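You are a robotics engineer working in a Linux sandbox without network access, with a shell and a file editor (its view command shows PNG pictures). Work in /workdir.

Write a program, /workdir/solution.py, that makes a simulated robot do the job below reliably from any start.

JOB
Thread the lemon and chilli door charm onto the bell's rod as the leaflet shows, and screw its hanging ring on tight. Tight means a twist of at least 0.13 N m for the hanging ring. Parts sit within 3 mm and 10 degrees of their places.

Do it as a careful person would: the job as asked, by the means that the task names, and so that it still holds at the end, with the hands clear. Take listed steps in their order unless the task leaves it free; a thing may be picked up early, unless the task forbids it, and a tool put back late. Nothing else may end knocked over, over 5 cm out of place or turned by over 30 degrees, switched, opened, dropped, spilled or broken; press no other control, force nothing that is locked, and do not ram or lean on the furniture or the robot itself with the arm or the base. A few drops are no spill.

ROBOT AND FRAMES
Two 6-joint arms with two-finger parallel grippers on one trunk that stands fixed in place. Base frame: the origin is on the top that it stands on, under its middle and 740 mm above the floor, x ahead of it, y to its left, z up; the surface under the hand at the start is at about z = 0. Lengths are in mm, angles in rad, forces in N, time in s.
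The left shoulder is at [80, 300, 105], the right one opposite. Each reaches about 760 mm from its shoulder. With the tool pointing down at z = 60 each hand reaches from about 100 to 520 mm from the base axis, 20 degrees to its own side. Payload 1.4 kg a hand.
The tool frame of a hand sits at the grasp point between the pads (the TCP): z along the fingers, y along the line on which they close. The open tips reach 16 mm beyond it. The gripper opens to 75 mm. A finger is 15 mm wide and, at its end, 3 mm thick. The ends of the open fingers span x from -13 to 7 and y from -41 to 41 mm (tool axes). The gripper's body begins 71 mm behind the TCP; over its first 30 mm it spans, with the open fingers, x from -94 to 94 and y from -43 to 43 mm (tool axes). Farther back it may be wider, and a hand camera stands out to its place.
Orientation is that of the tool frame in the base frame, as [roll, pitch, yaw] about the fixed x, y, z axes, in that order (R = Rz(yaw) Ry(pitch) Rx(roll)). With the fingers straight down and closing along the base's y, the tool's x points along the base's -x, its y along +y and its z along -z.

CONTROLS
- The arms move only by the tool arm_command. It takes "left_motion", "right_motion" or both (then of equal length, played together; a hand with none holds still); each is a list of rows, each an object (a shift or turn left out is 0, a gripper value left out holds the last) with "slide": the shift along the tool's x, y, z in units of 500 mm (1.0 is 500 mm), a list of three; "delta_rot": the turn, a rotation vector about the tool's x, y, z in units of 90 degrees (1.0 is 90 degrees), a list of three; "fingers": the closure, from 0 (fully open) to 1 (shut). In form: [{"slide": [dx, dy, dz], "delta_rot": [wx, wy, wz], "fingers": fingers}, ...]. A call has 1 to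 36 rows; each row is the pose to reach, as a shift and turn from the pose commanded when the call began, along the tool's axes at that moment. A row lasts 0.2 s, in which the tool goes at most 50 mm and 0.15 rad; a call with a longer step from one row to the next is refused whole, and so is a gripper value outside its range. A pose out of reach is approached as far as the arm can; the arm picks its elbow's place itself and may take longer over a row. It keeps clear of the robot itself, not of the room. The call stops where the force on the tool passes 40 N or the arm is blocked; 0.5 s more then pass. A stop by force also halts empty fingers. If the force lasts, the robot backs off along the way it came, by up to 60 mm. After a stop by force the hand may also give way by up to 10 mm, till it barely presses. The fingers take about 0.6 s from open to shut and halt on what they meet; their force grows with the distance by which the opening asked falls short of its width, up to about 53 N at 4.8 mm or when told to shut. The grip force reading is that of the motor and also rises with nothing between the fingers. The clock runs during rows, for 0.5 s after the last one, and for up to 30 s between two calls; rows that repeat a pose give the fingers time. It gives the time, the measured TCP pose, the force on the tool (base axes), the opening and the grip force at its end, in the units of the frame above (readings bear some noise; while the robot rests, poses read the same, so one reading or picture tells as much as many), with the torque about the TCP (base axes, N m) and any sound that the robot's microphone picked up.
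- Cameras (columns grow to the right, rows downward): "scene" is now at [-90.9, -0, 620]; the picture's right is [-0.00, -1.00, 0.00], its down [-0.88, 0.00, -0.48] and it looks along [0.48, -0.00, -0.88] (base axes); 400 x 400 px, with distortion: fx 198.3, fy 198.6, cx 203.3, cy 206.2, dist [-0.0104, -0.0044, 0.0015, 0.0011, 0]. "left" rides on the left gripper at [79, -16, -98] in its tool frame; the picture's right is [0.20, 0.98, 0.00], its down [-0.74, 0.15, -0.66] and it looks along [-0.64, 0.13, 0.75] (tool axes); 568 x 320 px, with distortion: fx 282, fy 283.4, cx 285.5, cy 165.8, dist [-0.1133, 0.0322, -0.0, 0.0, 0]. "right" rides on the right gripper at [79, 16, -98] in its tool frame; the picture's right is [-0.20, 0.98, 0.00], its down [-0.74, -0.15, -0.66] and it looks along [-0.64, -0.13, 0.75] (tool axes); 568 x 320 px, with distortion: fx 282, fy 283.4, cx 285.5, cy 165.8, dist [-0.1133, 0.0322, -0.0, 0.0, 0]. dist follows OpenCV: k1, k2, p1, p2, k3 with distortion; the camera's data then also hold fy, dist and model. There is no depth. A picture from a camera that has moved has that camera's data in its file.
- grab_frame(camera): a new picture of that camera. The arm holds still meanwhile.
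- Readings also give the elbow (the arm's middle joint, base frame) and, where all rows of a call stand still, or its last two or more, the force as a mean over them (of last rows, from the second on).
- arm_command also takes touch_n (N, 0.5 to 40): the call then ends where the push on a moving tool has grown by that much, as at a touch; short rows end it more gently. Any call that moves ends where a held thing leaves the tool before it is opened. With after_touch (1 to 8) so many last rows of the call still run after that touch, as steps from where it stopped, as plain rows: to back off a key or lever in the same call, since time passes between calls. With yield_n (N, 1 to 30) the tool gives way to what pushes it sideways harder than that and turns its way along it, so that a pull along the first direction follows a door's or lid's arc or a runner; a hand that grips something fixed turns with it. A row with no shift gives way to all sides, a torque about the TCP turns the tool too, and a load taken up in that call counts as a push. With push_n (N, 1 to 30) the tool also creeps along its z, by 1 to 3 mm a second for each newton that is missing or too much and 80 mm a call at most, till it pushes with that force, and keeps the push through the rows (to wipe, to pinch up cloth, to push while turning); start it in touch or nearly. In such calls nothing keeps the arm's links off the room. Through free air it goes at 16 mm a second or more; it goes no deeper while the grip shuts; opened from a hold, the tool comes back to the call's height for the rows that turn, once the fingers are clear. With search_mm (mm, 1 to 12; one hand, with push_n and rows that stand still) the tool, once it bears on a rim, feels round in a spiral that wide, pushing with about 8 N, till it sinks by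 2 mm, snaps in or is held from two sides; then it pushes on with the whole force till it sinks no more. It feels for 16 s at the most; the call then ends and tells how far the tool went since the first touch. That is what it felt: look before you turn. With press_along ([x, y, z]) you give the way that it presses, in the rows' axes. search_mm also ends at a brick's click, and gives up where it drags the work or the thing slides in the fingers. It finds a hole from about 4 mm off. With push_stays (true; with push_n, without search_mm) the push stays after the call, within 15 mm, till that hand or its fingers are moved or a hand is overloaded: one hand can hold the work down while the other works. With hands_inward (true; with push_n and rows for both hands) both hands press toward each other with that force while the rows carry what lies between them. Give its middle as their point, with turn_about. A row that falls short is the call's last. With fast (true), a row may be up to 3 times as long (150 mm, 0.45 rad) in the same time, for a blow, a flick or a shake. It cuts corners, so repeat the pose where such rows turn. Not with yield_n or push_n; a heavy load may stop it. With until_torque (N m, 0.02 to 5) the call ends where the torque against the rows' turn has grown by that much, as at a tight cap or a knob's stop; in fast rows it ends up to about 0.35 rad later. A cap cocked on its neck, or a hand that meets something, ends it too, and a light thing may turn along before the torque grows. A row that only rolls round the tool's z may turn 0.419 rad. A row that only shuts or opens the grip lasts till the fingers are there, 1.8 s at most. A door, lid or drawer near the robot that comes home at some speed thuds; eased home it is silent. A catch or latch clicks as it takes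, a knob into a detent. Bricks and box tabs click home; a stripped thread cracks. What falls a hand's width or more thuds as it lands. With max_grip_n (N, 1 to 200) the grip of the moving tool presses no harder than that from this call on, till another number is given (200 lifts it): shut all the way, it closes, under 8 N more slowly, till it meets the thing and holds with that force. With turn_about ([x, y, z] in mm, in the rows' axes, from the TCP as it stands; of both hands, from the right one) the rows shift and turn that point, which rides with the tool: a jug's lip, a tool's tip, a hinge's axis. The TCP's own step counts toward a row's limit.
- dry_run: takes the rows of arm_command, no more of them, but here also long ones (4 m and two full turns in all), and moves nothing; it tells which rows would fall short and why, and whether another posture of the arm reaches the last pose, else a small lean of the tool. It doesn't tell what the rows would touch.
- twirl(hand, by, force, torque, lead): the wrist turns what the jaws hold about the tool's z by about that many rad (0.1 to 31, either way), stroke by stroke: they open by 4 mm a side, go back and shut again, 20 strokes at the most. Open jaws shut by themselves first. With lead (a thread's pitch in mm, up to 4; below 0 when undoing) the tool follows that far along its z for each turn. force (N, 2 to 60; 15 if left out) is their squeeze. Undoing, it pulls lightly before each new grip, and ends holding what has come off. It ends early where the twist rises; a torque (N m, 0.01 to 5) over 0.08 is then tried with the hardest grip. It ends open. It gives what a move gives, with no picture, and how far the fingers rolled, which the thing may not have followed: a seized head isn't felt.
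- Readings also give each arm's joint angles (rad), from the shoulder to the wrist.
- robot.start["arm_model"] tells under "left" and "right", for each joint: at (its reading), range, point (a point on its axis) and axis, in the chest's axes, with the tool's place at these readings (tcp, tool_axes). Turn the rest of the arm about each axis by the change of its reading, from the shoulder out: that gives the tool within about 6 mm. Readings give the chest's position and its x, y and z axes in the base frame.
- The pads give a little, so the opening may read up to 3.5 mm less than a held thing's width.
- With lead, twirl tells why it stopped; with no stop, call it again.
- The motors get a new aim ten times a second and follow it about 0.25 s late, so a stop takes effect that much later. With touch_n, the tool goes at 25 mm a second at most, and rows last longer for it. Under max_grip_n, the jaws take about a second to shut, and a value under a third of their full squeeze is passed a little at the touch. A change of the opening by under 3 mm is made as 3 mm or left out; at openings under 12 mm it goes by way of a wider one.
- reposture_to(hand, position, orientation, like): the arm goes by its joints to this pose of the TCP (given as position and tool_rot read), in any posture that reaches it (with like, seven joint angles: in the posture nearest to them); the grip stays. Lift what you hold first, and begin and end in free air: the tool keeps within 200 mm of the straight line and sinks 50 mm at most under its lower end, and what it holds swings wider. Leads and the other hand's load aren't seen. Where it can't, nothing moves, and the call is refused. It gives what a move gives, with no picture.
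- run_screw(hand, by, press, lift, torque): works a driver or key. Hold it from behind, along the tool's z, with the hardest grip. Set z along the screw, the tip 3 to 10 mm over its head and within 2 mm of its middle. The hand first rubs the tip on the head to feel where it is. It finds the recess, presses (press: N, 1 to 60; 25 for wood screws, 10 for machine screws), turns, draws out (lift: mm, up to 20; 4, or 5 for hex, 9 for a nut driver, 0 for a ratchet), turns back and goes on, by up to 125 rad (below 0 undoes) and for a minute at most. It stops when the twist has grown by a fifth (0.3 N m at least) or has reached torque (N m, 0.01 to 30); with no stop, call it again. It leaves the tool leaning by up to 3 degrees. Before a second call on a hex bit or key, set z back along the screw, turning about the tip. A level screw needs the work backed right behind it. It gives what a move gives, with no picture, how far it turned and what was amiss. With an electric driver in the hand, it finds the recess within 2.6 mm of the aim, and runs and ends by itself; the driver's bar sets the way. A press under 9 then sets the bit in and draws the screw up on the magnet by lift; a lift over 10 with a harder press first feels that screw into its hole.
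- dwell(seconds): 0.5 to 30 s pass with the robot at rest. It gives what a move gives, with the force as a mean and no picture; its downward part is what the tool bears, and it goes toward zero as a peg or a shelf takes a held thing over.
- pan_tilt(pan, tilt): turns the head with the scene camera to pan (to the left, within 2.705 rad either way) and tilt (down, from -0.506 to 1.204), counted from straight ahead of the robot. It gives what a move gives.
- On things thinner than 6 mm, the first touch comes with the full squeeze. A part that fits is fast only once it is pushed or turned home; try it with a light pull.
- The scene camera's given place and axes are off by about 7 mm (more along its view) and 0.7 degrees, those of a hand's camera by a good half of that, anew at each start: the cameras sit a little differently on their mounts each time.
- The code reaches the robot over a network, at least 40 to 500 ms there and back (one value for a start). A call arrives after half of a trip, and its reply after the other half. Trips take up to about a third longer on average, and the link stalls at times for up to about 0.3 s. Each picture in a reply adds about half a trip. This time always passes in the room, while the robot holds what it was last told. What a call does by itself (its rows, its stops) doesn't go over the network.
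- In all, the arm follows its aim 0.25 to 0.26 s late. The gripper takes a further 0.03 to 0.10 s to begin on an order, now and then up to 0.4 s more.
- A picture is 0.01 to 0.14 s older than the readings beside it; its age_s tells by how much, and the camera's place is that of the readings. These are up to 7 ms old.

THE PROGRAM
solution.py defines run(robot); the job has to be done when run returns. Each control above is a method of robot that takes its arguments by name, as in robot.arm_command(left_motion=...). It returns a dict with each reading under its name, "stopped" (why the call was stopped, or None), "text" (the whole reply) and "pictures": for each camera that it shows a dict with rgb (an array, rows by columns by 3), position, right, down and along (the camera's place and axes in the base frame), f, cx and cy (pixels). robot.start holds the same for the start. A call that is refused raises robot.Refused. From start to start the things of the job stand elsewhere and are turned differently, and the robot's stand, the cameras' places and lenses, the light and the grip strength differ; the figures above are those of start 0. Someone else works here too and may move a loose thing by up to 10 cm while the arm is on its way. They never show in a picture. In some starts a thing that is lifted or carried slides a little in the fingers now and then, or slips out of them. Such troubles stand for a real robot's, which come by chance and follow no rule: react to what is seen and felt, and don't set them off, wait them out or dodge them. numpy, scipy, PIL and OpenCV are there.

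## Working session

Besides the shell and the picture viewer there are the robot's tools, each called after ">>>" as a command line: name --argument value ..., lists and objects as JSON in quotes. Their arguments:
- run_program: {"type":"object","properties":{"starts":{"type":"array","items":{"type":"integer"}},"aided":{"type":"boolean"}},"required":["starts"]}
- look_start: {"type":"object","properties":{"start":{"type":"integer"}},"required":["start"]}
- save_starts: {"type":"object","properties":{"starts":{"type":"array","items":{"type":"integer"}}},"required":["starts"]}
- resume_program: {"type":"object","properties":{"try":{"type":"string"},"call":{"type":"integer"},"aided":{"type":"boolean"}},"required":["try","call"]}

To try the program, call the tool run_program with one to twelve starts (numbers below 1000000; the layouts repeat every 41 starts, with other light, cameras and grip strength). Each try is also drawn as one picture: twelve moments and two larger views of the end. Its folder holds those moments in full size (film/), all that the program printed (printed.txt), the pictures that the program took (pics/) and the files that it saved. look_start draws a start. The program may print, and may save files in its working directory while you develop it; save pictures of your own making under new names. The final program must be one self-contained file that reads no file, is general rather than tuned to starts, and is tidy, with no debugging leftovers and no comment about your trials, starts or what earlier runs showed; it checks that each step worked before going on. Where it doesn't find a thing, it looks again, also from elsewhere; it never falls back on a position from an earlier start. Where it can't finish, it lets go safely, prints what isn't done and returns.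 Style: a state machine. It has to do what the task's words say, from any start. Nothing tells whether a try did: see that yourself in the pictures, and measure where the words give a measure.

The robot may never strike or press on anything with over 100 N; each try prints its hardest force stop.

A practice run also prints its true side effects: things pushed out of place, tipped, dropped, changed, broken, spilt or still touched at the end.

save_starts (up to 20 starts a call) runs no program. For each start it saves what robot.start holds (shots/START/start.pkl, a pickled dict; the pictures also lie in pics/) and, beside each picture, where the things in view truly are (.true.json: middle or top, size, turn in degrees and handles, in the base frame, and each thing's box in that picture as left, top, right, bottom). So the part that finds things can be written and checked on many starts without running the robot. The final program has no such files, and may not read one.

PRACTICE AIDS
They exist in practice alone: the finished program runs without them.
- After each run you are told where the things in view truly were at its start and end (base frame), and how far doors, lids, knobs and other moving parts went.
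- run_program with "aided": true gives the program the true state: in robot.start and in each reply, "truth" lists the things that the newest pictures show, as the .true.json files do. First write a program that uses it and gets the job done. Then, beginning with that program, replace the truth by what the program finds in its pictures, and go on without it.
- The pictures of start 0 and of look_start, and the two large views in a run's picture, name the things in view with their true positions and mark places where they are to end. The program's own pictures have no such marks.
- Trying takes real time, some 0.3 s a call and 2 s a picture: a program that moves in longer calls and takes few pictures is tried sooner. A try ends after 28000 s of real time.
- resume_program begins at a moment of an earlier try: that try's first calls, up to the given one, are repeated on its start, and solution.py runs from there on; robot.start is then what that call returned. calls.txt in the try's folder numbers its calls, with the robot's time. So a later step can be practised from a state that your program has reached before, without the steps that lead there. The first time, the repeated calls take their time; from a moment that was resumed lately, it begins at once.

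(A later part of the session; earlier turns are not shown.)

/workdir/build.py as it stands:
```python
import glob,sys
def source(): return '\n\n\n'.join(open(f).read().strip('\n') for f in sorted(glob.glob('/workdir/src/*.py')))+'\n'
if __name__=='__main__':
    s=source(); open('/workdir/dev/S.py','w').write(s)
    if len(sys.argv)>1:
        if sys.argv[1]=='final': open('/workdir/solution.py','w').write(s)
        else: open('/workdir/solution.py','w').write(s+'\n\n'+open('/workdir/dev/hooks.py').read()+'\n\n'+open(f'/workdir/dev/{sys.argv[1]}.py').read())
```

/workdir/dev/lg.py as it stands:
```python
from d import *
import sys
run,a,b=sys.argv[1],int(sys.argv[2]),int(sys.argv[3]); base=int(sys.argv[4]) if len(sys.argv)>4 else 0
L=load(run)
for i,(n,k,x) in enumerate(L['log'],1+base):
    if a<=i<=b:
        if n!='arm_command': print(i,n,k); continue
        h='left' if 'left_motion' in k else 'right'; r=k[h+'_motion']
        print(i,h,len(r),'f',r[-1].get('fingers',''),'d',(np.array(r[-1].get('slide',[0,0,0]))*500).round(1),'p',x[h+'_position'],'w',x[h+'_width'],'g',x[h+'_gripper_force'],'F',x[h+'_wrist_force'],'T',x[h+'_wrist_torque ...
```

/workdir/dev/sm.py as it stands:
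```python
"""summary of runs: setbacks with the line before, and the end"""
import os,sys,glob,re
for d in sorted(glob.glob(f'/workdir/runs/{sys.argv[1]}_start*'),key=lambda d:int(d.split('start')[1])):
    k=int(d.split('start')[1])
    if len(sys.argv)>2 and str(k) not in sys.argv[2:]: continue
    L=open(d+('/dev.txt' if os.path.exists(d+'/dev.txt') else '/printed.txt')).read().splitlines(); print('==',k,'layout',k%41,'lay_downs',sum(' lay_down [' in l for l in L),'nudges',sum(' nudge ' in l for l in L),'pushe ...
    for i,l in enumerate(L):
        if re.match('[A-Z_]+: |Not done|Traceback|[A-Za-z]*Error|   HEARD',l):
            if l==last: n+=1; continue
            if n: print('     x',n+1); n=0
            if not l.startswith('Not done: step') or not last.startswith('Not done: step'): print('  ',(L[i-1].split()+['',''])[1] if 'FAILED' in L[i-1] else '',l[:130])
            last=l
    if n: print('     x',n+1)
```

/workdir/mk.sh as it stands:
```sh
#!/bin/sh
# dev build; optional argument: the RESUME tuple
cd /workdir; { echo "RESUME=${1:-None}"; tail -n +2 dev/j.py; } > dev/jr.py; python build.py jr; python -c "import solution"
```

```bash
cd /workdir && cat src/88_ring.py
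```

```text
# ------------------------------------------------------------------------------ screwing

class Screwing:
    """Turns the threaded ring by its eye, up to a quarter of a turn at a stroke.

    The bell stands loose in the block.  Once the ring is seated, the whole charm turns with it,
    unless the bell is pressed down hard enough to hold against the twist.
    """

    TILT, OPENING, SWEEP = 50 * DEG, 45.0, 45 * DEG
    PAD = np.array([0, 0, 7.0])       # deep enough for the eye's rim not to roll off the fingers
    LIGHT_N, HARDEST_GRIP_N = 2.5, 200

    def __init__(self, rig):
        self.rig, self.room = rig, rig.room
        self.arm, self.middle = self.best_stand()
        self.azimuth = None           # the hand's, while it is at the ring
        self.idle_twist = []          # what the arm's friction alone makes the twist read
        self.run = 0.0                # how far the ring has been screwed on

    @property
    def ring(self):
        return self.room.threaded[-1]

    @property
    def chilli(self):
        return self.room.threaded[-2]

    def eye(self):
        return mapped(self.ring.pose, EYE_MIDDLE)

    def tools(self, azimuth):
        R = tool_axes(azimuth, self.TILT)
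        return pose(R, self.eye() - turned(R, self.PAD))

    def commands(self, arm, azimuth, push):
        return arm.pushing(arm.solve(self.tools(azimuth)), self.eye(), np.multiply.outer(push, -Z))

    def best_stand(self):
        """The arm, and the azimuth round which its strokes have the most room."""
        options = []
        for arm, aside in itertools.product(self.room.arms, np.arange(-20, 21, 10) * DEG):
            middle = heading(self.eye() - arm.point[0]) + aside
            azimuth = middle + np.linspace(-1.15, 1.15, 7) * self.SWEEP
            q = arm.solve(self.tools(azimuth))
            if self.room.spare(arm, q, self.OPENING, [self.ring]).min() > 0:
                pressing = self.commands(arm, azimuth, np.full(7, 16.0))
                merit = ease(arm, q).min() + ease(arm, pressing, -1).min() - abs(aside)
                options.append((merit, arm, middle))
        merit, arm, middle = max(options, key=lambda option: option[0], default=(-np.inf, 0, 0))
        if not np.isfinite(merit):
            raise Setback("neither hand has room to turn the ring")
        return arm, middle

    def go_to(self, azimuth, shake=0.0):
        """Bring the open fingers round the ring's eye, from the given side."""
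        rig, arm = self.rig, self.arm
        if not arm.way_out:
            rig.park(self.room.other(arm))
            rig.set_opening(arm, self.OPENING)
            rig.travel(arm, arm.solve(self.stand_off(azimuth)), shake=0)
            self.azimuth = azimuth
        count = int(abs(azimuth - self.azimuth) / (7.5 * DEG)) + 2
        arm.way_out = [self.stand_off(azimuth)]
        way = self.tools(np.linspace(self.azimuth, azimuth, count))
        if not rig.glide(arm, *way, mm=10, rad=0.14, shake=shake):
            raise Setback(f"the {arm.name} hand was stopped on its way to the ring")
        self.azimuth = azimuth

    def stand_off(self, azimuth):
        return shifted(self.tools(azimuth) @ pose(p=-25 * Z), 20 * Z)

    def grip_azimuth(self, way=-1):
        """From where the fingers meet the eye squarely, for a stroke in the given way (+ or -)."""
        ideal = self.middle - way * (self.SWEEP - 38 * DEG)
        return ideal + wrap(4 * (heading(self.ring.pose[:3, 0]) - ideal)) / 4

    def lies_for_tightening(self):
        """Whether the next stroke is a long one, with the fingers on the eye's faces."""
        azimuth = self.grip_azimuth()
        return (abs(np.cos(heading(self.ring.pose[:3, 0]) - azimuth)) > 0.7
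                and azimuth > self.middle + 25 * DEG)

    def sight(self):
        """Measure ring and top chilli from three sides; returns how far the charm has turned."""
        room, views = self.room, []
        before = room.yaw_of(self.chilli.pose)
        for aside in (-self.SWEEP, 0, self.SWEEP):
            self.go_to(self.middle + aside)
            views.append(self.rig.look(self.arm))
        for part, count in ((self.ring, 18), (self.chilli, 36)):
            seen = find_on_rod(views, room, part.kind, [part.pose[2, 3]],
                               np.arange(count) * 10 * DEG)
            if seen.score < (0.5 if part is self.ring else 0.3):
                raise Setback(f"the {part.kind.name} does not show at the rod's top")
            if part is self.ring:
                room.move_block(shifted(room.block, place(seen.pose - room.rod) * [1, 1, 0]))
            part.pose = seen.pose
            for view in views:
                view.hide(part.kind.shapes, part.pose)
        turn = wrap(room.yaw_of(self.chilli.pose) - before)
        for part in room.threaded[:-2]:
            part.pose = about(place(room.rod), rot(Z, turn)) @ part.pose
        return turn

    def gap_below(self):
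        """The gap between the ring's foot and the top chilli."""
        return (self.ring.pose - self.chilli.pose)[2, 3] - RING.half - self.chilli.kind.half

    def sweep(self, azimuth, pushes):
        """Turn the gripping hand to an azimuth while its push goes from one force to another."""
        count = int(max(abs(azimuth - self.azimuth) / (5 * DEG), np.ptp(pushes) / 2)) + 1
        way, push = (np.linspace(a, b, count + 1)[1:] for a, b in ((self.azimuth, azimuth), pushes))
        if not self.rig.play(self.arm, self.commands(self.arm, way, push)):
            raise Setback(f"the stroke was stopped: {self.rig.stop}")
        self.azimuth, self.arm.way_out = azimuth, [self.stand_off(azimuth)]

    def stroke(self, angle, push=LIGHT_N):
        """Grip the eye, press and turn it by an angle or as far as the arm goes.

        Returns the twist as it read at the end of the turn, and how far the charm turned along.
        """
        rig, arm, way = self.rig, self.arm, np.sign(angle)
        start = self.grip_azimuth(way)
        angle = way * min(abs(angle), self.SWEEP + way * (self.middle - start))
        self.go_to(start, shake=0.9)
        rig.grip(arm, self.HARDEST_GRIP_N)
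        try:
            if arm.width < 2:
                raise Setback("the fingers did not close on the ring")
            self.sweep(start, (0, push))
            self.sweep(start + angle, (push, push))
            twist = (arm.torque + np.cross(place(arm.tool()) - self.eye(), arm.force) / 1000)[2]
            self.sweep(start + angle, (push, 0))
        finally:
            rig.set_opening(arm, self.OPENING)
        self.run -= angle
        return twist, self.sight()
```

```bash
cd /workdir && cp -r src src_bak11 && ./mk.sh && ls dev/x.py 2>&1
```

```text
ls: cannot access 'dev/x.py': No such file or directory
```

>>> run_program --starts '[331,344,345,346,347,348,368,369,370,371,373,374]' --aided true

```text
start 331: the program ran to its end; ended at 1893 s after 772 calls; force stops 0; side effects: none; picture: runs/049_start331/film.png
truly, at the start (base frame, mm): coal bead middle [32.0, 125.0, 18.0], turned 58.0 degrees; resin lemon middle [158.0, 153.0, 35.0], turned 145.0 degrees; resin chilli middle [306.0, -270.0, 7.0], turned -52.0 degrees; resin chilli middle [445.0, -133.0, 11.0], turned -50.0 degrees; resin chilli middle [384.0, -198.0, 11.0], turned 131.0 degrees; resin chilli middle [415.0, -163.0, 11.0], turned -41.0 degrees; resin chilli middle [475.0, -107.0, 11.0], turned 139.0 degrees; hanging ring middle [122.0, 43.0, 16.0], turned -15.0 degrees; chilli tray middle [414.0, -165.0, 6.0], turned -45.0 degrees; charm leaflet middle [508.0, 118.0, 133.0], turned -40.0 degrees; bell rod middle [245.0, -52.0, 114.0], turned -45.0 degrees; threading block middle [245.0, -52.0, 14.0], turned -45.0 degrees; lemon board middle [110.0, 96.0, 12.0], turned -45.0 degrees
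truly, at the end (base frame, mm): coal bead middle [245.0, -51.0, 68.0], turned 14.0 degrees; resin lemon middle [244.0, -52.0, 101.0], turned -140.0 degrees; resin chilli middle [248.0, -53.0, 133.0], turned -45.0 degrees; resin chilli middle [241.0, -50.0, 147.0], turned 122.0 degrees; resin chilli middle [248.0, -52.0, 161.0], turned -32.0 degrees; resin chilli middle [240.0, -51.0, 175.0], turned 139.0 degrees; resin chilli middle [248.0, -53.0, 189.0], turned -55.0 degrees; hanging ring middle [245.0, -51.0, 217.0], turned -69.0 degrees; chilli tray middle [414.0, -165.0, 6.0], turned -45.0 degrees
The charm is threaded and its ring is tight.
calls 772 t 1892.5 real 2090 cpu 100

start 344: the program ran to its end; ended at 1502 s after 695 calls; force stops 0; side effects: none; picture: runs/049_start344/film.png
truly, at the start (base frame, mm): resin lemon middle [365.0, 337.0, 35.0], turned 86.0 degrees; resin chilli middle [185.0, -68.0, 7.0], turned -74.0 degrees; resin chilli middle [369.0, -41.0, 11.0], turned -91.0 degrees; resin chilli middle [281.0, -49.0, 11.0], turned 90.0 degrees; resin chilli middle [327.0, -43.0, 11.0], turned -82.0 degrees; resin chilli middle [409.0, -41.0, 11.0], turned 98.0 degrees; hanging ring middle [211.0, 272.0, 12.0], turned -13.0 degrees; lemon board middle [300.0, 342.0, 12.0], turned -100.0 degrees; bell rod middle [286.0, 140.0, 114.0], turned -90.0 degrees; threading block middle [286.0, 140.0, 14.0], turned -90.0 degrees; charm leaflet middle [575.0, 137.0, 133.0], turned -90.0 degrees; chilli tray middle [325.0, -45.0, 6.0], turned -86.0 degrees
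truly, at the end (base frame, mm): resin lemon middle [285.0, 140.0, 101.0], turned -20.0 degrees; resin chilli middle [287.0, 136.0, 133.0], turned -92.0 degrees; resin chilli middle [283.0, 143.0, 175.0], turned 93.0 degrees; resin chilli middle [286.0, 136.0, 189.0], turned -102.0 degrees; resin chilli middle [284.0, 144.0, 147.0], turned 78.0 degrees; resin chilli middle [288.0, 137.0, 161.0], turned -77.0 degrees; hanging ring middle [285.0, 140.0, 217.0], turned -35.0 degrees; lemon board middle [300.0, 342.0, 12.0], turned -100.0 degrees; bell rod middle [285.0, 140.0, 114.0], turned -90.0 degrees; threading block middle [286.0, 140.0, 14.0], turned -90.0 degrees
The charm is threaded and its ring is tight.
calls 695 t 1501.5 real 1790 cpu 78

start 345: the program ran to its end; ended at 1325 s after 638 calls; force stops 0; side effects: none; picture: runs/049_start345/film.png
truly, at the start (base frame, mm): coal bead middle [308.0, 283.0, 18.0], turned -96.0 degrees; resin lemon middle [251.0, 170.0, 35.0], turned 51.0 degrees; resin chilli middle [242.0, -158.0, 11.0], turned -84.0 degrees; resin chilli middle [371.0, -159.0, 11.0], turned -95.0 degrees; resin chilli middle [281.0, -161.0, 11.0], turned 86.0 degrees; resin chilli middle [328.0, -159.0, 11.0], turned -86.0 degrees; resin chilli middle [410.0, -161.0, 11.0], turned 94.0 degrees; hanging ring middle [326.0, 329.0, 12.0], turned 174.0 degrees; lemon board middle [292.0, 245.0, 12.0], turned -95.0 degrees; chilli tray middle [326.0, -160.0, 6.0], turned -90.0 degrees; charm leaflet middle [566.0, 169.0, 133.0], turned -88.0 degrees; bell rod middle [286.0, 40.0, 114.0], turned -90.0 degrees; threading block middle [286.0, 40.0, 14.0], turned -90.0 degrees
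truly, at the end (base frame, mm): coal bead middle [286.0, 41.0, 68.0], turned 170.0 degrees; resin lemon middle [286.0, 42.0, 101.0], turned -22.0 degrees; resin chilli middle [289.0, 38.0, 161.0], turned -77.0 degrees; resin chilli middle [285.0, 45.0, 175.0], turned 93.0 degrees; resin chilli middle [289.0, 38.0, 133.0], turned -91.0 degrees; resin chilli middle [286.0, 45.0, 147.0], turned 79.0 degrees; resin chilli middle [288.0, 37.0, 189.0], turned -100.0 degrees; hanging ring middle [286.0, 41.0, 217.0], turned -65.0 degrees; lemon board middle [292.0, 245.0, 12.0], turned -95.0 degrees; chilli tray middle [327.0, -160.0, 6.0], turned -90.0 degrees
The charm is threaded and its ring is tight.
calls 638 t 1324.9 real 1630 cpu 67

start 346: the program ran to its end; ended at 2432 s after 1002 calls; force stops 0; side effects: none; picture: runs/049_start346/film.png
truly, at the start (base frame, mm): coal bead middle [314.0, 126.0, 18.0], turned -166.0 degrees; resin lemon middle [362.0, 210.0, 35.0], turned 73.0 degrees; resin chilli middle [170.0, -245.0, 9.0], turned -54.0 degrees; resin chilli middle [371.0, -259.0, 11.0], turned -95.0 degrees; resin chilli middle [281.0, -261.0, 11.0], turned 86.0 degrees; resin chilli middle [328.0, -259.0, 11.0], turned -86.0 degrees; resin chilli middle [410.0, -261.0, 11.0], turned 94.0 degrees; hanging ring middle [333.0, 41.0, 6.0], turned -72.0 degrees; chilli tray middle [326.0, -260.0, 6.0], turned -90.0 degrees; lemon board middle [296.0, 140.0, 12.0], turned -90.0 degrees; charm leaflet middle [604.0, -118.0, 133.0], turned -89.0 degrees; bell rod middle [286.0, -60.0, 114.0], turned -90.0 degrees; threading block middle [286.0, -60.0, 14.0], turned -90.0 degrees
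truly, at the end (base frame, mm): resin lemon middle [287.0, -60.0, 101.0], turned 41.0 degrees; resin chilli middle [289.0, -63.0, 161.0], turned -77.0 degrees; resin chilli middle [285.0, -56.0, 175.0], turned 94.0 degrees; resin chilli middle [288.0, -63.0, 189.0], turned -102.0 degrees; resin chilli middle [286.0, -55.0, 147.0], turned 79.0 degrees; resin chilli middle [289.0, -63.0, 133.0], turned -92.0 degrees; hanging ring middle [287.0, -59.0, 217.0], turned 119.0 degrees; chilli tray middle [326.0, -260.0, 6.0], turned -90.0 degrees; lemon board middle [296.0, 150.0, 12.0], turned -87.0 degrees
The charm is threaded and its ring is tight.
calls 1002 t 2432.3 real 2518 cpu 130

start 347: the program ran to its end; ended at 1545 s after 641 calls; force stops 0; side effects: none; picture: runs/049_start347/film.png
truly, at the start (base frame, mm): coal bead middle [265.0, 179.0, 18.0], turned 81.0 degrees; resin lemon middle [310.0, 270.0, 35.0], turned -99.0 degrees; resin chilli middle [192.0, -158.0, 11.0], turned -84.0 degrees; resin chilli middle [321.0, -159.0, 11.0], turned -95.0 degrees; resin chilli middle [231.0, -161.0, 11.0], turned 86.0 degrees; resin chilli middle [278.0, -159.0, 11.0], turned -86.0 degrees; resin chilli middle [360.0, -161.0, 11.0], turned 94.0 degrees; hanging ring middle [230.0, 296.0, 16.0], turned 89.0 degrees; lemon board middle [241.0, 250.0, 12.0], turned -95.0 degrees; chilli tray middle [276.0, -160.0, 6.0], turned -90.0 degrees; charm leaflet middle [550.0, 106.0, 133.0], turned -93.0 degrees; bell rod middle [236.0, 40.0, 114.0], turned -90.0 degrees; threading block middle [236.0, 40.0, 14.0], turned -90.0 degrees
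truly, at the end (base frame, mm): resin lemon middle [237.0, 41.0, 101.0], turned -76.0 degrees; resin chilli middle [239.0, 38.0, 161.0], turned -77.0 degrees; resin chilli middle [234.0, 45.0, 175.0], turned 95.0 degrees; resin chilli middle [238.0, 38.0, 133.0], turned -89.0 degrees; resin chilli middle [235.0, 45.0, 147.0], turned 78.0 degrees; resin chilli middle [238.0, 37.0, 189.0], turned -102.0 degrees; hanging ring middle [236.0, 41.0, 217.0], turned -62.0 degrees; lemon board middle [241.0, 250.0, 12.0], turned -95.0 degrees; chilli tray middle [276.0, -160.0, 6.0], turned -90.0 degrees
The charm is threaded and its ring is tight.
calls 641 t 1544.4 real 1836 cpu 71

start 348: the program ran to its end; ended at 1531 s after 696 calls; force stops 0; side effects: none; picture: runs/049_start348/film.png
truly, at the start (base frame, mm): resin lemon middle [348.0, 326.0, 35.0], turned -137.0 degrees; resin chilli middle [246.0, -83.0, 11.0], turned 86.0 degrees; resin chilli middle [371.0, -59.0, 11.0], turned -95.0 degrees; resin chilli middle [170.0, -95.0, 7.0], turned -112.0 degrees; resin chilli middle [328.0, -59.0, 11.0], turned -86.0 degrees; resin chilli middle [410.0, -61.0, 11.0], turned 94.0 degrees; hanging ring middle [285.0, 426.0, 9.0], turned 124.0 degrees; lemon board middle [281.0, 328.0, 12.0], turned -87.0 degrees; bell rod middle [286.0, 140.0, 114.0], turned -90.0 degrees; threading block middle [286.0, 140.0, 14.0], turned -90.0 degrees; charm leaflet middle [572.0, 162.0, 133.0], turned -88.0 degrees; chilli tray middle [326.0, -60.0, 6.0], turned -90.0 degrees
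truly, at the end (base frame, mm): resin lemon middle [286.0, 140.0, 101.0], turned -178.0 degrees; resin chilli middle [287.0, 136.0, 189.0], turned -101.0 degrees; resin chilli middle [284.0, 143.0, 175.0], turned 95.0 degrees; resin chilli middle [289.0, 137.0, 161.0], turned -75.0 degrees; resin chilli middle [285.0, 144.0, 147.0], turned 80.0 degrees; resin chilli middle [288.0, 136.0, 133.0], turned -89.0 degrees; hanging ring middle [286.0, 140.0, 217.0], turned -22.0 degrees; lemon board middle [281.0, 328.0, 12.0], turned -87.0 degrees; bell rod middle [286.0, 140.0, 114.0], turned -87.0 degrees; threading block middle [286.0, 140.0, 14.0], turned -90.0 degrees
The charm is threaded and its ring is tight.
calls 696 t 1530.4 real 1830 cpu 88

start 368: the program ran to its end; ended at 1553 s after 656 calls; force stops 0; side effects: none; picture: runs/049_start368/film.png
truly, at the start (base frame, mm): coal bead middle [223.0, 331.0, 11.0], turned 165.0 degrees; resin lemon middle [168.0, 247.0, 35.0], turned -121.0 degrees; resin chilli middle [192.0, -158.0, 11.0], turned -84.0 degrees; resin chilli middle [321.0, -159.0, 11.0], turned -95.0 degrees; resin chilli middle [231.0, -161.0, 11.0], turned 86.0 degrees; resin chilli middle [278.0, -159.0, 11.0], turned -86.0 degrees; resin chilli middle [360.0, -161.0, 11.0], turned 94.0 degrees; hanging ring middle [332.0, 149.0, 6.0], turned 115.0 degrees; lemon board middle [236.0, 238.0, 12.0], turned -87.0 degrees; chilli tray middle [276.0, -160.0, 6.0], turned -90.0 degrees; charm leaflet middle [516.0, -35.0, 133.0], turned -89.0 degrees; bell rod middle [236.0, 40.0, 114.0], turned -90.0 degrees; threading block middle [236.0, 40.0, 14.0], turned -90.0 degrees
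truly, at the end (base frame, mm): coal bead middle [237.0, 41.0, 68.0], turned 10.0 degrees; resin lemon middle [237.0, 41.0, 101.0], turned -78.0 degrees; resin chilli middle [240.0, 38.0, 161.0], turned -77.0 degrees; resin chilli middle [235.0, 44.0, 175.0], turned 95.0 degrees; resin chilli middle [239.0, 37.0, 133.0], turned -91.0 degrees; resin chilli middle [236.0, 45.0, 147.0], turned 79.0 degrees; resin chilli middle [238.0, 37.0, 189.0], turned -102.0 degrees; hanging ring middle [237.0, 40.0, 217.0], turned -45.0 degrees; lemon board middle [236.0, 238.0, 12.0], turned -87.0 degrees; chilli tray middle [277.0, -160.0, 6.0], turned -90.0 degrees
The charm is threaded and its ring is tight.
calls 656 t 1552.9 real 1839 cpu 74

start 369: the program ran to its end; ended at 1397 s after 672 calls; force stops 0; side effects: none; picture: runs/049_start369/film.png
truly, at the start (base frame, mm): coal bead middle [378.0, 241.0, 10.0], turned 75.0 degrees; resin lemon middle [250.0, 259.0, 35.0], turned 50.0 degrees; resin chilli middle [192.0, -208.0, 11.0], turned -84.0 degrees; resin chilli middle [321.0, -209.0, 11.0], turned -95.0 degrees; resin chilli middle [133.0, -206.0, 7.0], turned -76.0 degrees; resin chilli middle [278.0, -209.0, 11.0], turned -86.0 degrees; resin chilli middle [360.0, -211.0, 11.0], turned 94.0 degrees; hanging ring middle [338.0, 200.0, 8.0], turned 179.0 degrees; chilli tray middle [276.0, -210.0, 6.0], turned -90.0 degrees; lemon board middle [246.0, 190.0, 12.0], turned -90.0 degrees; charm leaflet middle [529.0, 34.0, 133.0], turned -86.0 degrees; bell rod middle [236.0, -10.0, 114.0], turned -90.0 degrees; threading block middle [236.0, -10.0, 14.0], turned -90.0 degrees
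truly, at the end (base frame, mm): coal bead middle [235.0, -9.0, 68.0], turned 67.0 degrees; resin lemon middle [235.0, -9.0, 101.0], turned 75.0 degrees; resin chilli middle [237.0, -12.0, 161.0], turned -76.0 degrees; resin chilli middle [233.0, -6.0, 175.0], turned 95.0 degrees; resin chilli middle [236.0, -14.0, 189.0], turned -100.0 degrees; resin chilli middle [234.0, -5.0, 147.0], turned 79.0 degrees; resin chilli middle [237.0, -13.0, 133.0], turned -90.0 degrees; hanging ring middle [235.0, -9.0, 217.0], turned -70.0 degrees; chilli tray middle [276.0, -210.0, 6.0], turned -90.0 degrees; lemon board middle [246.0, 190.0, 12.0], turned -90.0 degrees
The charm is threaded and its ring is tight.
calls 672 t 1396.8 real 1688 cpu 74

start 370: the program ran to its end; ended at 1492 s after 653 calls; force stops 0; side effects: none; picture: runs/049_start370/film.png
truly, at the start (base frame, mm): coal bead middle [340.0, 339.0, 18.0], turned -5.0 degrees; resin lemon middle [277.0, 304.0, 35.0], turned 74.0 degrees; resin chilli middle [242.0, -108.0, 11.0], turned -84.0 degrees; resin chilli middle [371.0, -109.0, 11.0], turned -95.0 degrees; resin chilli middle [173.0, -214.0, 7.0], turned -61.0 degrees; resin chilli middle [328.0, -109.0, 11.0], turned -86.0 degrees; resin chilli middle [410.0, -111.0, 11.0], turned 94.0 degrees; hanging ring middle [252.0, 211.0, 16.0], turned 88.0 degrees; lemon board middle [273.0, 294.0, 12.0], turned -92.0 degrees; chilli tray middle [326.0, -110.0, 6.0], turned -90.0 degrees; charm leaflet middle [604.0, 154.0, 133.0], turned -88.0 degrees; bell rod middle [286.0, 90.0, 114.0], turned -90.0 degrees; threading block middle [286.0, 90.0, 14.0], turned -90.0 degrees
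truly, at the end (base frame, mm): resin lemon middle [287.0, 91.0, 101.0], turned 74.0 degrees; resin chilli middle [290.0, 88.0, 161.0], turned -76.0 degrees; resin chilli middle [286.0, 95.0, 147.0], turned 80.0 degrees; resin chilli middle [289.0, 87.0, 133.0], turned -91.0 degrees; resin chilli middle [285.0, 95.0, 175.0], turned 96.0 degrees; resin chilli middle [288.0, 87.0, 189.0], turned -103.0 degrees; hanging ring middle [287.0, 91.0, 217.0], turned -71.0 degrees; lemon board middle [273.0, 294.0, 12.0], turned -92.0 degrees; chilli tray middle [326.0, -110.0, 6.0], turned -90.0 degrees; bell rod middle [287.0, 91.0, 114.0], turned -88.0 degrees; threading block middle [286.0, 90.0, 14.0], turned -90.0 degrees
The charm is threaded and its ring is tight.
calls 653 t 1492.0 real 1860 cpu 72

start 371: the program ran to its end; ended at 1577 s after 693 calls; force stops 0; side effects: none; picture: runs/049_start371/film.png
truly, at the start (base frame, mm): resin lemon middle [179.0, 467.0, 24.0], turned 15.0 degrees; resin chilli middle [121.0, -115.0, 7.0], turned -128.0 degrees; resin chilli middle [321.0, -109.0, 11.0], turned -95.0 degrees; resin chilli middle [231.0, -111.0, 11.0], turned 86.0 degrees; resin chilli middle [278.0, -109.0, 11.0], turned -86.0 degrees; resin chilli middle [360.0, -111.0, 11.0], turned 94.0 degrees; hanging ring middle [189.0, 207.0, 15.0], turned 62.0 degrees; lemon board middle [246.0, 290.0, 12.0], turned -90.0 degrees; charm leaflet middle [527.0, 126.0, 133.0], turned -92.0 degrees; chilli tray middle [276.0, -110.0, 6.0], turned -90.0 degrees; bell rod middle [236.0, 90.0, 114.0], turned -90.0 degrees; threading block middle [236.0, 90.0, 14.0], turned -90.0 degrees
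truly, at the end (base frame, mm): coal bead middle [237.0, 89.0, 68.0], turned -32.0 degrees; resin lemon middle [236.0, 90.0, 101.0], turned -11.0 degrees; resin chilli middle [237.0, 85.0, 189.0], turned -100.0 degrees; resin chilli middle [234.0, 93.0, 175.0], turned 95.0 degrees; resin chilli middle [238.0, 86.0, 133.0], turned -91.0 degrees; resin chilli middle [235.0, 93.0, 147.0], turned 79.0 degrees; resin chilli middle [239.0, 86.0, 161.0], turned -77.0 degrees; hanging ring middle [236.0, 89.0, 217.0], turned -52.0 degrees; lemon board middle [247.0, 291.0, 12.0], turned -90.0 degrees; bell rod middle [236.0, 89.0, 114.0], turned -88.0 degrees; threading block middle [236.0, 90.0, 14.0], turned -90.0 degrees; chilli tray middle [276.0, -110.0, 6.0], turned -90.0 degrees
The charm is threaded and its ring is tight.
calls 693 t 1576.8 real 1819 cpu 84

start 373: the program ran to its end; ended at 1580 s after 673 calls; force stops 0; side effects: none; picture: runs/049_start373/film.png
truly, at the start (base frame, mm): coal bead middle [374.0, 258.0, 18.0], turned -134.0 degrees; resin lemon middle [244.0, 307.0, 35.0], turned 73.0 degrees; resin chilli middle [242.0, -158.0, 11.0], turned -84.0 degrees; resin chilli middle [371.0, -159.0, 11.0], turned -95.0 degrees; resin chilli middle [281.0, -161.0, 11.0], turned 86.0 degrees; resin chilli middle [328.0, -159.0, 11.0], turned -86.0 degrees; resin chilli middle [410.0, -161.0, 11.0], turned 94.0 degrees; hanging ring middle [241.0, 229.0, 9.0], turned -169.0 degrees; lemon board middle [322.0, 263.0, 12.0], turned -73.0 degrees; chilli tray middle [326.0, -160.0, 6.0], turned -90.0 degrees; charm leaflet middle [564.0, 99.0, 133.0], turned -90.0 degrees; bell rod middle [286.0, 40.0, 114.0], turned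 -90.0 degrees; threading block middle [286.0, 40.0, 14.0], turned -90.0 degrees
truly, at the end (base frame, mm): resin lemon middle [287.0, 42.0, 101.0], turned -33.0 degrees; resin chilli middle [289.0, 38.0, 161.0], turned -76.0 degrees; resin chilli middle [285.0, 45.0, 175.0], turned 94.0 degrees; resin chilli middle [288.0, 38.0, 133.0], turned -90.0 degrees; resin chilli middle [286.0, 46.0, 147.0], turned 80.0 degrees; resin chilli middle [287.0, 38.0, 189.0], turned -102.0 degrees; hanging ring middle [286.0, 41.0, 217.0], turned -53.0 degrees; lemon board middle [322.0, 263.0, 12.0], turned -73.0 degrees; chilli tray middle [326.0, -160.0, 6.0], turned -90.0 degrees
The charm is threaded and its ring is tight.
calls 673 t 1579.5 real 1828 cpu 75

start 374: the program ran to its end; ended at 1581 s after 669 calls; force stops 0; side effects: none; picture: runs/049_start374/film.png
truly, at the start (base frame, mm): coal bead middle [246.0, 227.0, 18.0], turned 173.0 degrees; resin lemon middle [230.0, 484.0, 22.0], turned 169.0 degrees; resin chilli middle [192.0, -108.0, 11.0], turned -84.0 degrees; resin chilli middle [321.0, -109.0, 11.0], turned -95.0 degrees; resin chilli middle [123.0, -204.0, 7.0], turned -104.0 degrees; resin chilli middle [278.0, -109.0, 11.0], turned -86.0 degrees; resin chilli middle [360.0, -111.0, 11.0], turned 94.0 degrees; hanging ring middle [177.0, 245.0, 13.0], turned 62.0 degrees; lemon board middle [257.0, 289.0, 12.0], turned -95.0 degrees; chilli tray middle [276.0, -110.0, 6.0], turned -90.0 degrees; bell rod middle [236.0, 90.0, 114.0], turned -90.0 degrees; threading block middle [236.0, 90.0, 14.0], turned -90.0 degrees; charm leaflet middle [548.0, 39.0, 133.0], turned -89.0 degrees
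truly, at the end (base frame, mm): coal bead middle [236.0, 91.0, 68.0], turned -157.0 degrees; resin lemon middle [235.0, 91.0, 101.0], turned 2.0 degrees; resin chilli middle [237.0, 88.0, 133.0], turned -90.0 degrees; resin chilli middle [233.0, 95.0, 175.0], turned 96.0 degrees; resin chilli middle [238.0, 88.0, 161.0], turned -76.0 degrees; resin chilli middle [234.0, 95.0, 147.0], turned 79.0 degrees; resin chilli middle [237.0, 87.0, 189.0], turned -100.0 degrees; hanging ring middle [236.0, 91.0, 217.0], turned -48.0 degrees; lemon board middle [257.0, 289.0, 12.0], turned -95.0 degrees; chilli tray middle [276.0, -110.0, 6.0], turned -90.0 degrees; bell rod middle [236.0, 91.0, 114.0], turned -88.0 degrees; threading block middle [236.0, 90.0, 14.0], turned -90.0 degrees
The charm is threaded and its ring is tight.
calls 669 t 1581.2 real 1903 cpu 65
```

```bash
cd /workdir/dev; python sm.py 049; grep -v '^   \(ring\|= stroke\|sight\)' ../runs/049_start346/dev.txt | sed -n '50,140p' | cut -c1-170
```

```text
== 331 layout 3 lay_downs 5 nudges 0 pushes 0 calls 772 t 1892.5 real 2090 cpu 100
   #54 PICK: the coal bead is not where it lay
   #158 PICK: the fingers did not close on the green chilli
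   #168 PICK: the left arm was stopped: stopped in row 7 (left hand): the arm was blocked; the commanded pose is now the measured one
   #169 RECOVER: the left arm was stopped: stopped in row 4 (left hand): the arm was blocked; the commanded pose is now the measured one
   #170 RECOVER: the left arm was stopped: stopped in row 4 (left hand): the arm was blocked (forearm on something outside); the commanded
   #171 RECOVER: the left arm was stopped: stopped in row 7 (left hand): the arm was blocked (hand on something outside); the commanded po
   #172 RECOVER: the left arm was stopped: stopped in row 6 (left hand): the arm was blocked (forearm on something outside); the commanded
   #174 FIND: the left arm was stopped: stopped in row 2 (left hand): the arm was blocked (forearm on something outside); the commanded po
   #176 FIND: the left arm was stopped: stopped in row 2 (left hand): the arm was blocked (hand on something outside); the commanded pose 
   #178 FIND: the left arm was stopped: stopped in row 2 (left hand): the arm was blocked (forearm on something outside); the commanded po
   #180 FIND: the left arm was stopped: stopped in row 2 (left hand): the arm was blocked (hand on something outside); the commanded pose 
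   #445 FIND: the hanging ring could not be measured
     x 2
== 344 layout 16 lay_downs 5 nudges 0 pushes 0 calls 695 t 1501.5 real 1790 cpu 78
== 345 layout 17 lay_downs 3 nudges 0 pushes 0 calls 638 t 1324.9 real 1630 cpu 67
== 346 layout 18 lay_downs 4 nudges 0 pushes 0 calls 1002 t 2432.3 real 2518 cpu 130
   #239 PICK: the fingers did not close on the red chilli
   #287 LINE_UP: a straight move is out of the left arm's reach
   #344 PICK: the right arm was stopped: stopped in row 10 (right hand): the held thing left the tool; the commanded pose is now the measu
   #352 FIND: the green chilli could not be measured
   #390 PICK: the right arm was stopped: stopped in row 9 (right hand): the held thing left the tool; the commanded pose is now the measur
   #459 FIND: the hanging ring could not be measured
   #475 PICK: the fingers did not close on the hanging ring
     x 3
   #590 PICK: the left arm was stopped: stopped in row 10 (left hand): the held thing left the tool; the commanded pose is now the measure
   #598 FIND: the hanging ring could not be measured
     x 2
   #634 PICK: the fingers did not close on the hanging ring
     x 2
== 347 layout 19 lay_downs 3 nudges 0 pushes 0 calls 641 t 1544.4 real 1836 cpu 71
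== 348 layout 20 lay_downs 5 nudges 0 pushes 0 calls 696 t 1530.4 real 1830 cpu 88
   #268 PICK: the fingers did not close on the red chilli
== 368 layout 40 lay_downs 4 nudges 0 pushes 0 calls 656 t 1552.9 real 1839 cpu 74
== 369 layout 0 lay_downs 5 nudges 0 pushes 0 calls 672 t 1396.8 real 1688 cpu 74
   #106 FIND: the green chilli could not be measured
== 370 layout 1 lay_downs 3 nudges 0 pushes 0 calls 653 t 1492.0 real 1860 cpu 72
   #169 PICK: the fingers did not close on the red chilli
== 371 layout 2 lay_downs 5 nudges 0 pushes 0 calls 693 t 1576.8 real 1819 cpu 84
== 373 layout 4 lay_downs 5 nudges 0 pushes 0 calls 673 t 1579.5 real 1828 cpu 75
== 374 layout 5 lay_downs 4 nudges 0 pushes 0 calls 669 t 1581.2 real 1903 cpu 65
  824 #293 recover [20s cpu 1] 
  851 #300 find [27s cpu 3] red c [138. -77.   8.] err [-2.   1.   0.5] tilt 0/0 yaw 2 0.93 left az-74 t30 r-0 w17+16
  887 #310 pick [36s cpu 1] 
  887 #311 check_grasp [0s cpu 0] w 16.2 red c [131. -50.  69.] err [-1.7  0.   3.6] tilt 2/1 yaw 2
  911 #323 line_up [24s cpu 1] az-87 t32 r-3 depth 48
  919 #327 thread [9s cpu 0] 
  933 #331 check [13s cpu 0] red c [285. -56. 177.] err [0.6 0.  1.6] tilt 0/0 yaw 1 0.81 z 176.6 yaw -174.2 rod [286.0, -60.0, 114.0] y-90.0 t0
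  953 #337 find [21s cpu 1] green [ 279. -262.   12.] err [-1.7 -1.   0.5] tilt 0/0 yaw 2 0.92 right az-92 t25 r-0 w17+16
  977 #344 pick FAILED l w29.0 F[1.1 0.3 0.5] q[-0.87 -0.31  1.91  1.09  1.57  0.  ] r w2.3 F[3.1 0.5 0.1] q[0.3  0.01 1.98 1.31 2.01 1.95] 
PICK: the right arm was stopped: stopped in row 10 (right hand): the held thing left the tool; the commanded pose is now the measured one
   grasp support green chilli 0.0
  993 #350 recover [16s cpu 0] 
  998 #352 find FAILED 
FIND: the green chilli could not be measured
  998 #352 recover [0s cpu 0] 
 1087 #383 find [90s cpu 6] green [ 326. -261.   12.] err [-2.6  0.4  0.6] tilt 178/180 yaw -1 0.90 right az-79 t0 r-2 w17+16
 1107 #390 pick FAILED l w29.0 F[-0.2 -0.5 -0.5] q[-0.86 -0.31  1.91  1.09  1.57  0.  ] r w0.0 F[ 0.  -0.4 -1.4] q[-0.08  0.07  1.92  1.18  1.61  1.3 ] 
PICK: the right arm was stopped: stopped in row 9 (right hand): the held thing left the tool; the commanded pose is now the measured one
 1108 #391 recover [1s cpu 0] 
 1123 #398 find [15s cpu 2] green [ 321. -274.   12.] err [-3.1 -0.9  0.7] tilt 179/180 yaw -2 0.93 right az-57 t-1 r-1 w17+16
 1145 #405 pick [22s cpu 0] 
 1145 #406 check_grasp [0s cpu 0] w 16.5 green [ 321. -272.   71.] err [-1.6  0.9 -0.7] tilt 178/180 yaw -1
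 1180 #416 pass_over [35s cpu 1] w 13.3 green [286.  81. 261.] err [-0.4 -1.1  1.2] tilt 91/92 yaw 4
 1180 #417 check_grasp [0s cpu 0] w 13.3 green [288.  85. 261.] err [1.7 2.9 1.3] tilt 91/92 yaw 4
 1206 #424 lay_down [26s cpu 0] 
 1217 #428 find [11s cpu 1] green [135. 140.   8.] err [-1.  -1.1  0.5] tilt 0/0 yaw 1 0.90 right az101 t30 r0 w17+16
 1256 #438 pick [39s cpu 1] 
 1256 #439 check_grasp [0s cpu 0] w 16.2 green [139. 117.  65.] err [-0.8  2.1  1.9] tilt 1/1 yaw 3
 1280 #449 line_up [24s cpu 1] az79 t30 r-1 depth 34
 1288 #453 thread [8s cpu 0] 
 1300 #456 check [12s cpu 0] green [289. -65. 188.] err [ 1.4 -1.4 -0.5] tilt 0/0 yaw 1 0.86 z 188.4 yaw -8.2 rod [286.0, -60.0, 114.0] y-90.0 t0
 1316 #459 find FAILED 
FIND: the hanging ring could not be measured
 1316 #459 recover [0s cpu 0] 
 1330 #468 find [14s cpu 7] hangi [330.  41.   6.] err [-2.6  0.1  0. ] tilt 99/100 yaw -2 0.84 left az-138 t29 r-2 w15+5
 1359 #475 pick FAILED 
PICK: the fingers did not close on the hanging ring
 1362 #476 recover [3s cpu 0] 
 1382 #539 find [20s cpu 13] hangi [314.  38.   6.] err [-2.1  0.1 -0. ] tilt 100/100 yaw -1 0.88 left az-78 t33 r10 w42+6
 1433 #547 pick FAILED 
PICK: the fingers did not close on the hanging ring
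 1436 #548 recover [3s cpu 0] 
 1462 #557 find [26s cpu 2] hangi [320.  40.  14.] err [-2.6  3.   8.2] tilt 99/99 yaw 2 0.79 right az133 t-5 r-12 w30+16
 1494 #566 pick FAILED 
PICK: the fingers did not close on the hanging ring
 1496 #567 recover [3s cpu 0] 
 1524 #582 find [28s cpu 4] hangi [344.  47.   8.] err [-1.5  0.8  2.1] tilt 101/100 yaw 1 0.85 left az-89 t32 r9 w42+6
 1555 #590 pick FAILED l w11.0 F[ 2.6 -2.6  0.3] q[ 0.62 -0.03  2.08  0.57  1.22 -0.83] 
PICK: the left arm was stopped: stopped in row 10 (left hand): the held thing left the tool; the commanded pose is now the measured one
   grasp support hanging ring 0.0
 1572 #596 recover [17s cpu 0] 
 1578 #598 find FAILED 
FIND: the hanging ring could not be measured
 1578 #598 recover [0s cpu 0] 
 1635 #620 find FAILED 
FIND: the hanging ring could not be measured
 1635 #620 recover [0s cpu 0] 
 1651 #625 find [16s cpu 1] hangi [353.  58.  14.] err [-2.3  0.3  4.7] tilt 88/86 yaw 2 0.76 right az176 t-23 r-9 w28+16
 1687 #634 pick FAILED 
PICK: the fingers did not close on the hanging ring
 1690 #635 recover [3s cpu 0] 
 1747 #658 find [58s cpu 7] hangi [359.  47.   9.] err [-1.8  0.   2.5] tilt 101/100 yaw -180 0.78 left az-73 t18 r12 w42+10
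 1776 #666 pick FAILED 
PICK: the fingers did not close on the hanging ring
 1779 #667 recover [3s cpu 0] 
 1798 #675 find [19s cpu 2] hangi [381.  41.   6.] err [-1.1 -0.7 -0. ] tilt 100/100 yaw 179 0.91 left az-162 t-2 r-9 w15+16
 1823 #683 pick [25s cpu 0] 
   grasp support hanging ring 0.53
 1823 #684 check_grasp [0s cpu 0] w 14.2 hangi [381.  40.  66.] err [-0.1  3.8 -1.3] tilt 100/100 yaw -14
   grasp support hanging ring 0.47
 1846 #690 lay_down [23s cpu 1] 
 1859 #695 find [13s cpu 2] hangi [466. 178.   5.] err [-3.5  1.  -1. ] tilt 100/100 yaw 180 0.85 left az53 t-6 r2 w30+16
 1883 #703 pick [23s cpu 0] 
 1883 #704 check_grasp [0s cpu 0] w 27.0 hangi [467. 178.  65.] err [-2.6  0.9 -3.7] tilt 101/100 yaw -1
   grasp support hanging ring 0.59
 1907 #714 line_up [24s cpu 1] az-43 t99 r25 depth 17
 1914 #718 thread [7s cpu 0] 
 1925 #721 check [11s cpu 0] hangi [289. -59. 221.] err [3.3 0.6 0.2] tilt 0/0 yaw -180 0.90 z 206.6 yaw 135.6 rod [286.0, -60.0, 114.0] y-90.0 t0
   stack [-1, 0, 0, 0, -1] [0.62, 0.79, 0.66, 0.75, 0.66] true [-1, 1, 1, 1, -1] ring [286.0, -60.0, 221.0] y-135.0 t0
 1939 #727 straighten [15s cpu 1] 
 2338 #952 run_down [399s cpu 9] 
 2362 #964 tighten [24s cpu 0] 
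 2423 #1000 square_up [61s cpu 1] 
The charm is threaded and its ring is tight.
 2432 #1002 clear [9s cpu 0] 
calls 1002 t 2432.3 real 2518 cpu 130
```

```bash
cd /workdir/dev && grep -v '^   \(ring\|= stroke\|sight\)' ../runs/049_start331/dev.txt | sed -n '20,62p' | cut -c1-210; python lg.py 049_start331 162 184 | cut -c1-220
```

```text
  423 #136 pick [20s cpu 0] 
  423 #137 check_grasp [0s cpu 0] w 16.5 green [ 376. -197.   69.] err [-3.5  0.8 -1.2] tilt 2/2 yaw 2
  442 #143 lay_down [19s cpu 0] 
  455 #148 find [12s cpu 2] green [ 184. -200.    8.] err [-3.1  0.5  0.5] tilt 0/0 yaw 2 0.90 left az-45 t30 r0 w17+16
  493 #158 pick FAILED 
PICK: the fingers did not close on the green chilli
  496 #159 recover [3s cpu 0] 
  519 #165 find [23s cpu 3] green [ 302. -274.    8.] err [-3.7 -3.6  0.5] tilt 0/0 yaw 3 0.85 left az-49 t40 r-0 w17+16
  532 #168 pick FAILED l w33.0 F[-1.6 -2.6 -4. ] q[ 0.01 -0.24  0.83  0.81  1.93  0.05] 
PICK: the left arm was stopped: stopped in row 7 (left hand): the arm was blocked; the commanded pose is now the measured one
  533 #169 recover FAILED l w33.0 F[-1.2  0.3 -2.9] q[-0.   -0.23  0.81  0.84  1.92  0.05] 
RECOVER: the left arm was stopped: stopped in row 4 (left hand): the arm was blocked; the commanded pose is now the measured one
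  534 #170 recover FAILED l w33.0 F[-1.5 -0.4 -0.3] q[-0.01 -0.23  0.8   0.85  1.91  0.03] 
RECOVER: the left arm was stopped: stopped in row 4 (left hand): the arm was blocked (forearm on something outside); the commanded pose is now the measured one
  536 #171 recover FAILED l w33.0 F[-0.4 -2.9  3. ] q[-0.09 -0.24  0.78  0.88  1.86 -0.  ] 
RECOVER: the left arm was stopped: stopped in row 7 (left hand): the arm was blocked (hand on something outside); the commanded pose is now the measured one
  538 #172 recover FAILED l w33.0 F[-1.3 -0.7 -1.1] q[-0.11 -0.24  0.79  0.88  1.86  0.  ] 
RECOVER: the left arm was stopped: stopped in row 6 (left hand): the arm was blocked (forearm on something outside); the commanded pose is now the measured one
  540 #173 recover [2s cpu 0] 
  541 #174 find FAILED l w33.0 F[-2.1  1.4  2.9] q[-0.13 -0.24  0.77  0.89  1.86 -0.  ] 
FIND: the left arm was stopped: stopped in row 2 (left hand): the arm was blocked (forearm on something outside); the commanded pose is now the measured one
  543 #175 recover [2s cpu 0] 
  544 #176 find FAILED l w33.0 F[-0.9 -0.1  0.1] q[-0.15 -0.23  0.76  0.92  1.84  0.  ] 
FIND: the left arm was stopped: stopped in row 2 (left hand): the arm was blocked (hand on something outside); the commanded pose is now the measured one
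  546 #177 recover [2s cpu 0] 
  548 #178 find FAILED l w33.0 F[-1.4 -0.4 -1.4] q[-0.16 -0.24  0.78  0.9   1.85 -0.  ] 
FIND: the left arm was stopped: stopped in row 2 (left hand): the arm was blocked (forearm on something outside); the commanded pose is now the measured one
  549 #179 recover [2s cpu 0] 
  550 #180 find FAILED l w33.0 F[-1.5  0.6  0.5] q[-0.18 -0.24  0.77  0.91  1.86  0.01] 
FIND: the left arm was stopped: stopped in row 2 (left hand): the arm was blocked (hand on something outside); the commanded pose is now the measured one
  552 #181 recover [2s cpu 0] 
  570 #187 find [17s cpu 1] green [ 302. -273.    8.] err [-4.2 -3.2  0.5] tilt 0/0 yaw 3 0.91 left az-49 t40 r-0 w17+16
  604 #197 pick [34s cpu 1] 
   grasp support green chilli 0.62
  604 #198 check_grasp [0s cpu 0] w 16.1 green [ 288. -235.   68.] err [-5.1 -0.1  0.2] tilt 3/0 yaw 2
  627 #211 line_up [23s cpu 1] az-41 t41 r2 depth 90
  638 #215 thread [11s cpu 0] 
  651 #219 check [13s cpu 0] green [247. -53. 133.] err [-1.7  0.6  0.1] tilt 1/0 yaw 1 0.81 z 133.2 yaw 0.4 rod [245.0, -52.0, 114.0] y-45.0 t0
  678 #227 find [26s cpu 5] red c [ 442. -134.   11.] err [-3.1 -1.1 -0.1] tilt 0/0 yaw 3 0.90 right az-47 t25 r0 w17+16
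  703 #234 pick [25s cpu 0] 
  703 #235 check_grasp [0s cpu 0] w 16.1 red c [ 423. -119.   67.] err [-5.   1.  -3.8] tilt 2/0 yaw 1
  722 #241 lay_down [19s cpu 0] 
  744 #247 find [23s cpu 1] red c [223. 250.   8.] err [-1.5  2.4  0.5] tilt 0/0 yaw 2 0.85 left az-104 t30 r0 w17+16
162 right 19 f  d [117.7 176.3  -3.4] p [287.5, -296.6, 124.6] w 32.3 g 0.2 F [0.4, -1.3, 0.6] T [-0.01, -0.05, 0.02]  
163 grab_frame {'camera': 'right'}
164 right 20 f  d [-24.4  82.9  25.4] p [355.9, -241.9, 100.8] w 32.3 g 0.1 F [-0.5, 0.1, 0.2] T [0.05, 0.0, 0.0]  
165 grab_frame {'camera': 'right'}
166 right 11 f  d [-246.4 -153.2  -40.9] p [221.7, -492.4, 172.0] w 32.3 g 0.0 F [1.9, -1.3, 2.2] T [0.01, 0.01, -0.02]  
167 left 24 f  d [ -87.6 -236.1 -450.2] p [287.7, 441.0, 593.3] w 32.6 g 0.1 F [-6.1, 3.6, -12.9] T [0.43, -0.91, -0.44]  
168 left 24 f  d [ 343.3 -389.5 -243.6] p [340.5, 355.1, 592.4] w 33.0 g 0.1 F [-1.6, -2.6, -4.0] T [0.03, 0.03, 0.05] stopped in row 7 (left hand): the arm was blocked; the comma 
169 left 11 f  d [-40.3  38.9   3.5] p [336.8, 355.4, 591.5] w 33.0 g 0.1 F [-1.2, 0.3, -2.9] T [-0.03, 0.02, 0.01] stopped in row 4 (left hand): the arm was blocked; the comma 
170 left 8 f  d [-40.   37.9   6.3] p [333.9, 357.5, 593.4] w 33.0 g 0.1 F [-1.5, -0.4, -0.3] T [-0.03, 0.03, -0.02] stopped in row 4 (left hand): the arm was blocked (forearm o 
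171 left 7 f  d [-37.1  35.5   8.2] p [324.4, 372.7, 593.9] w 33.0 g 0.1 F [-0.4, -2.9, 3.0] T [0.03, 0.13, -0.02] stopped in row 7 (left hand): the arm was blocked (hand on s 
172 left 6 f  d [-33.7  19.4  12.2] p [322.8, 376.9, 592.6] w 33.0 g 0.1 F [-1.3, -0.7, -1.1] T [0.03, 0.05, -0.05] stopped in row 6 (left hand): the arm was blocked (forearm o 
173 left 5 f  d [-34.8  14.8  12.4] p [325.3, 383.0, 594.6] w 33.4 g 2.2 F [-2.2, -15.3, -15.1] T [0.87, -0.4, 0.44]  
174 left 27 f  d [ 355.   319.  -272.9] p [319.7, 382.2, 593.8] w 33.0 g 0.1 F [-2.1, 1.4, 2.9] T [0.03, 0.2, -0.07] stopped in row 2 (left hand): the arm was blocked (forearm o 
175 left 5 f  d [-33.2   8.7  13.3] p [324.1, 385.3, 594.7] w 33.2 g 1.5 F [-4.4, -6.6, -15.9] T [0.79, -0.58, 0.22]  
176 left 25 f  d [ 355.   319.  -272.9] p [318.5, 384.1, 590.4] w 33.0 g 0.0 F [-0.9, -0.1, 0.1] T [0.04, 0.14, -0.06] stopped in row 2 (left hand): the arm was blocked (hand on s 
177 left 5 f  d [-36.6   6.5  13.4] p [322.5, 388.0, 595.0] w 33.2 g 0.8 F [-6.2, -1.8, -11.1] T [1.13, -1.25, 0.0]  
178 left 28 f  d [ 355.   319.1 -272.9] p [317.8, 388.2, 589.9] w 33.0 g 0.1 F [-1.4, -0.4, -1.4] T [0.03, 0.18, -0.05] stopped in row 2 (left hand): the arm was blocked (forearm o 
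179 left 5 f  d [-37.    2.3  12.6] p [321.4, 390.3, 594.7] w 33.2 g 0.9 F [-2.7, -5.7, -15.9] T [0.84, -0.55, 0.2]  
180 left 30 f  d [ 355.   319.1 -272.9] p [313.5, 393.5, 589.1] w 33.0 g 0.0 F [-1.5, 0.6, 0.5] T [0.02, 0.13, -0.06] stopped in row 2 (left hand): the arm was blocked (hand on s 
181 left 5 f  d [-37.4  -5.1  14. ] p [318.2, 393.8, 594.1] w 32.8 g 0.2 F [-8.2, 1.9, -5.8] T [1.08, -1.34, -0.42]  
182 left 24 f  d [ 355.   319.1 -272.8] p [76.9, 548.7, 170.5] w 33.0 g 0.0 F [1.4, 2.8, 2.8] T [-0.13, -0.05, 0.05]  
183 right 18 f  d [111.8 155.3  -2.1] p [275.5, -314.3, 125.3] w 32.3 g 0.1 F [-0.6, -0.2, -0.8] T [0.0, 0.0, 0.03]  
184 grab_frame {'camera': 'right'}
```

```bash
cd /workdir && ls runs/049_start331 runs/049_start331/film | head -60 | tr '\n' ' '; grep -n "TABLE_" src/30_shapes.py
```

```text
runs/049_start331: calls.txt dev.txt film film.png log.pkl pics printed.txt sheet0.png sheet1.png solution.py state_121.pkl state_130.pkl state_143.pkl state_148.pkl state_165.pkl state_174.pkl state_176.pkl state_178.pkl state_180.pkl state_187.pkl state_219.pkl state_227.pkl state_241.pkl state_247.pkl state_272.pkl state_281.pkl state_295.pkl state_300.pkl state_331.pkl state_339.pkl state_35.pkl state_354.pkl state_358.pkl state_384.pkl state_392.pkl state_405.pkl state_409.pkl state_436.pkl state_445.pkl state_456.pkl state_463.pkl state_48.pkl state_490.pkl state_64.pkl state_722.pkl state_734.pkl state_91.pkl state_95.pkl  runs/049_start331/film: 00_0s.png 01_42s.png 02_95s.png 03_173s.png 04_282s.png 05_455s.png 06_634s.png 07_832s.png 08_1027s.png 112:TABLE_HALF, TABLE_MIDDLE = np.array([700.0, 400.0]), 25 * Y           # in the block's frame
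```

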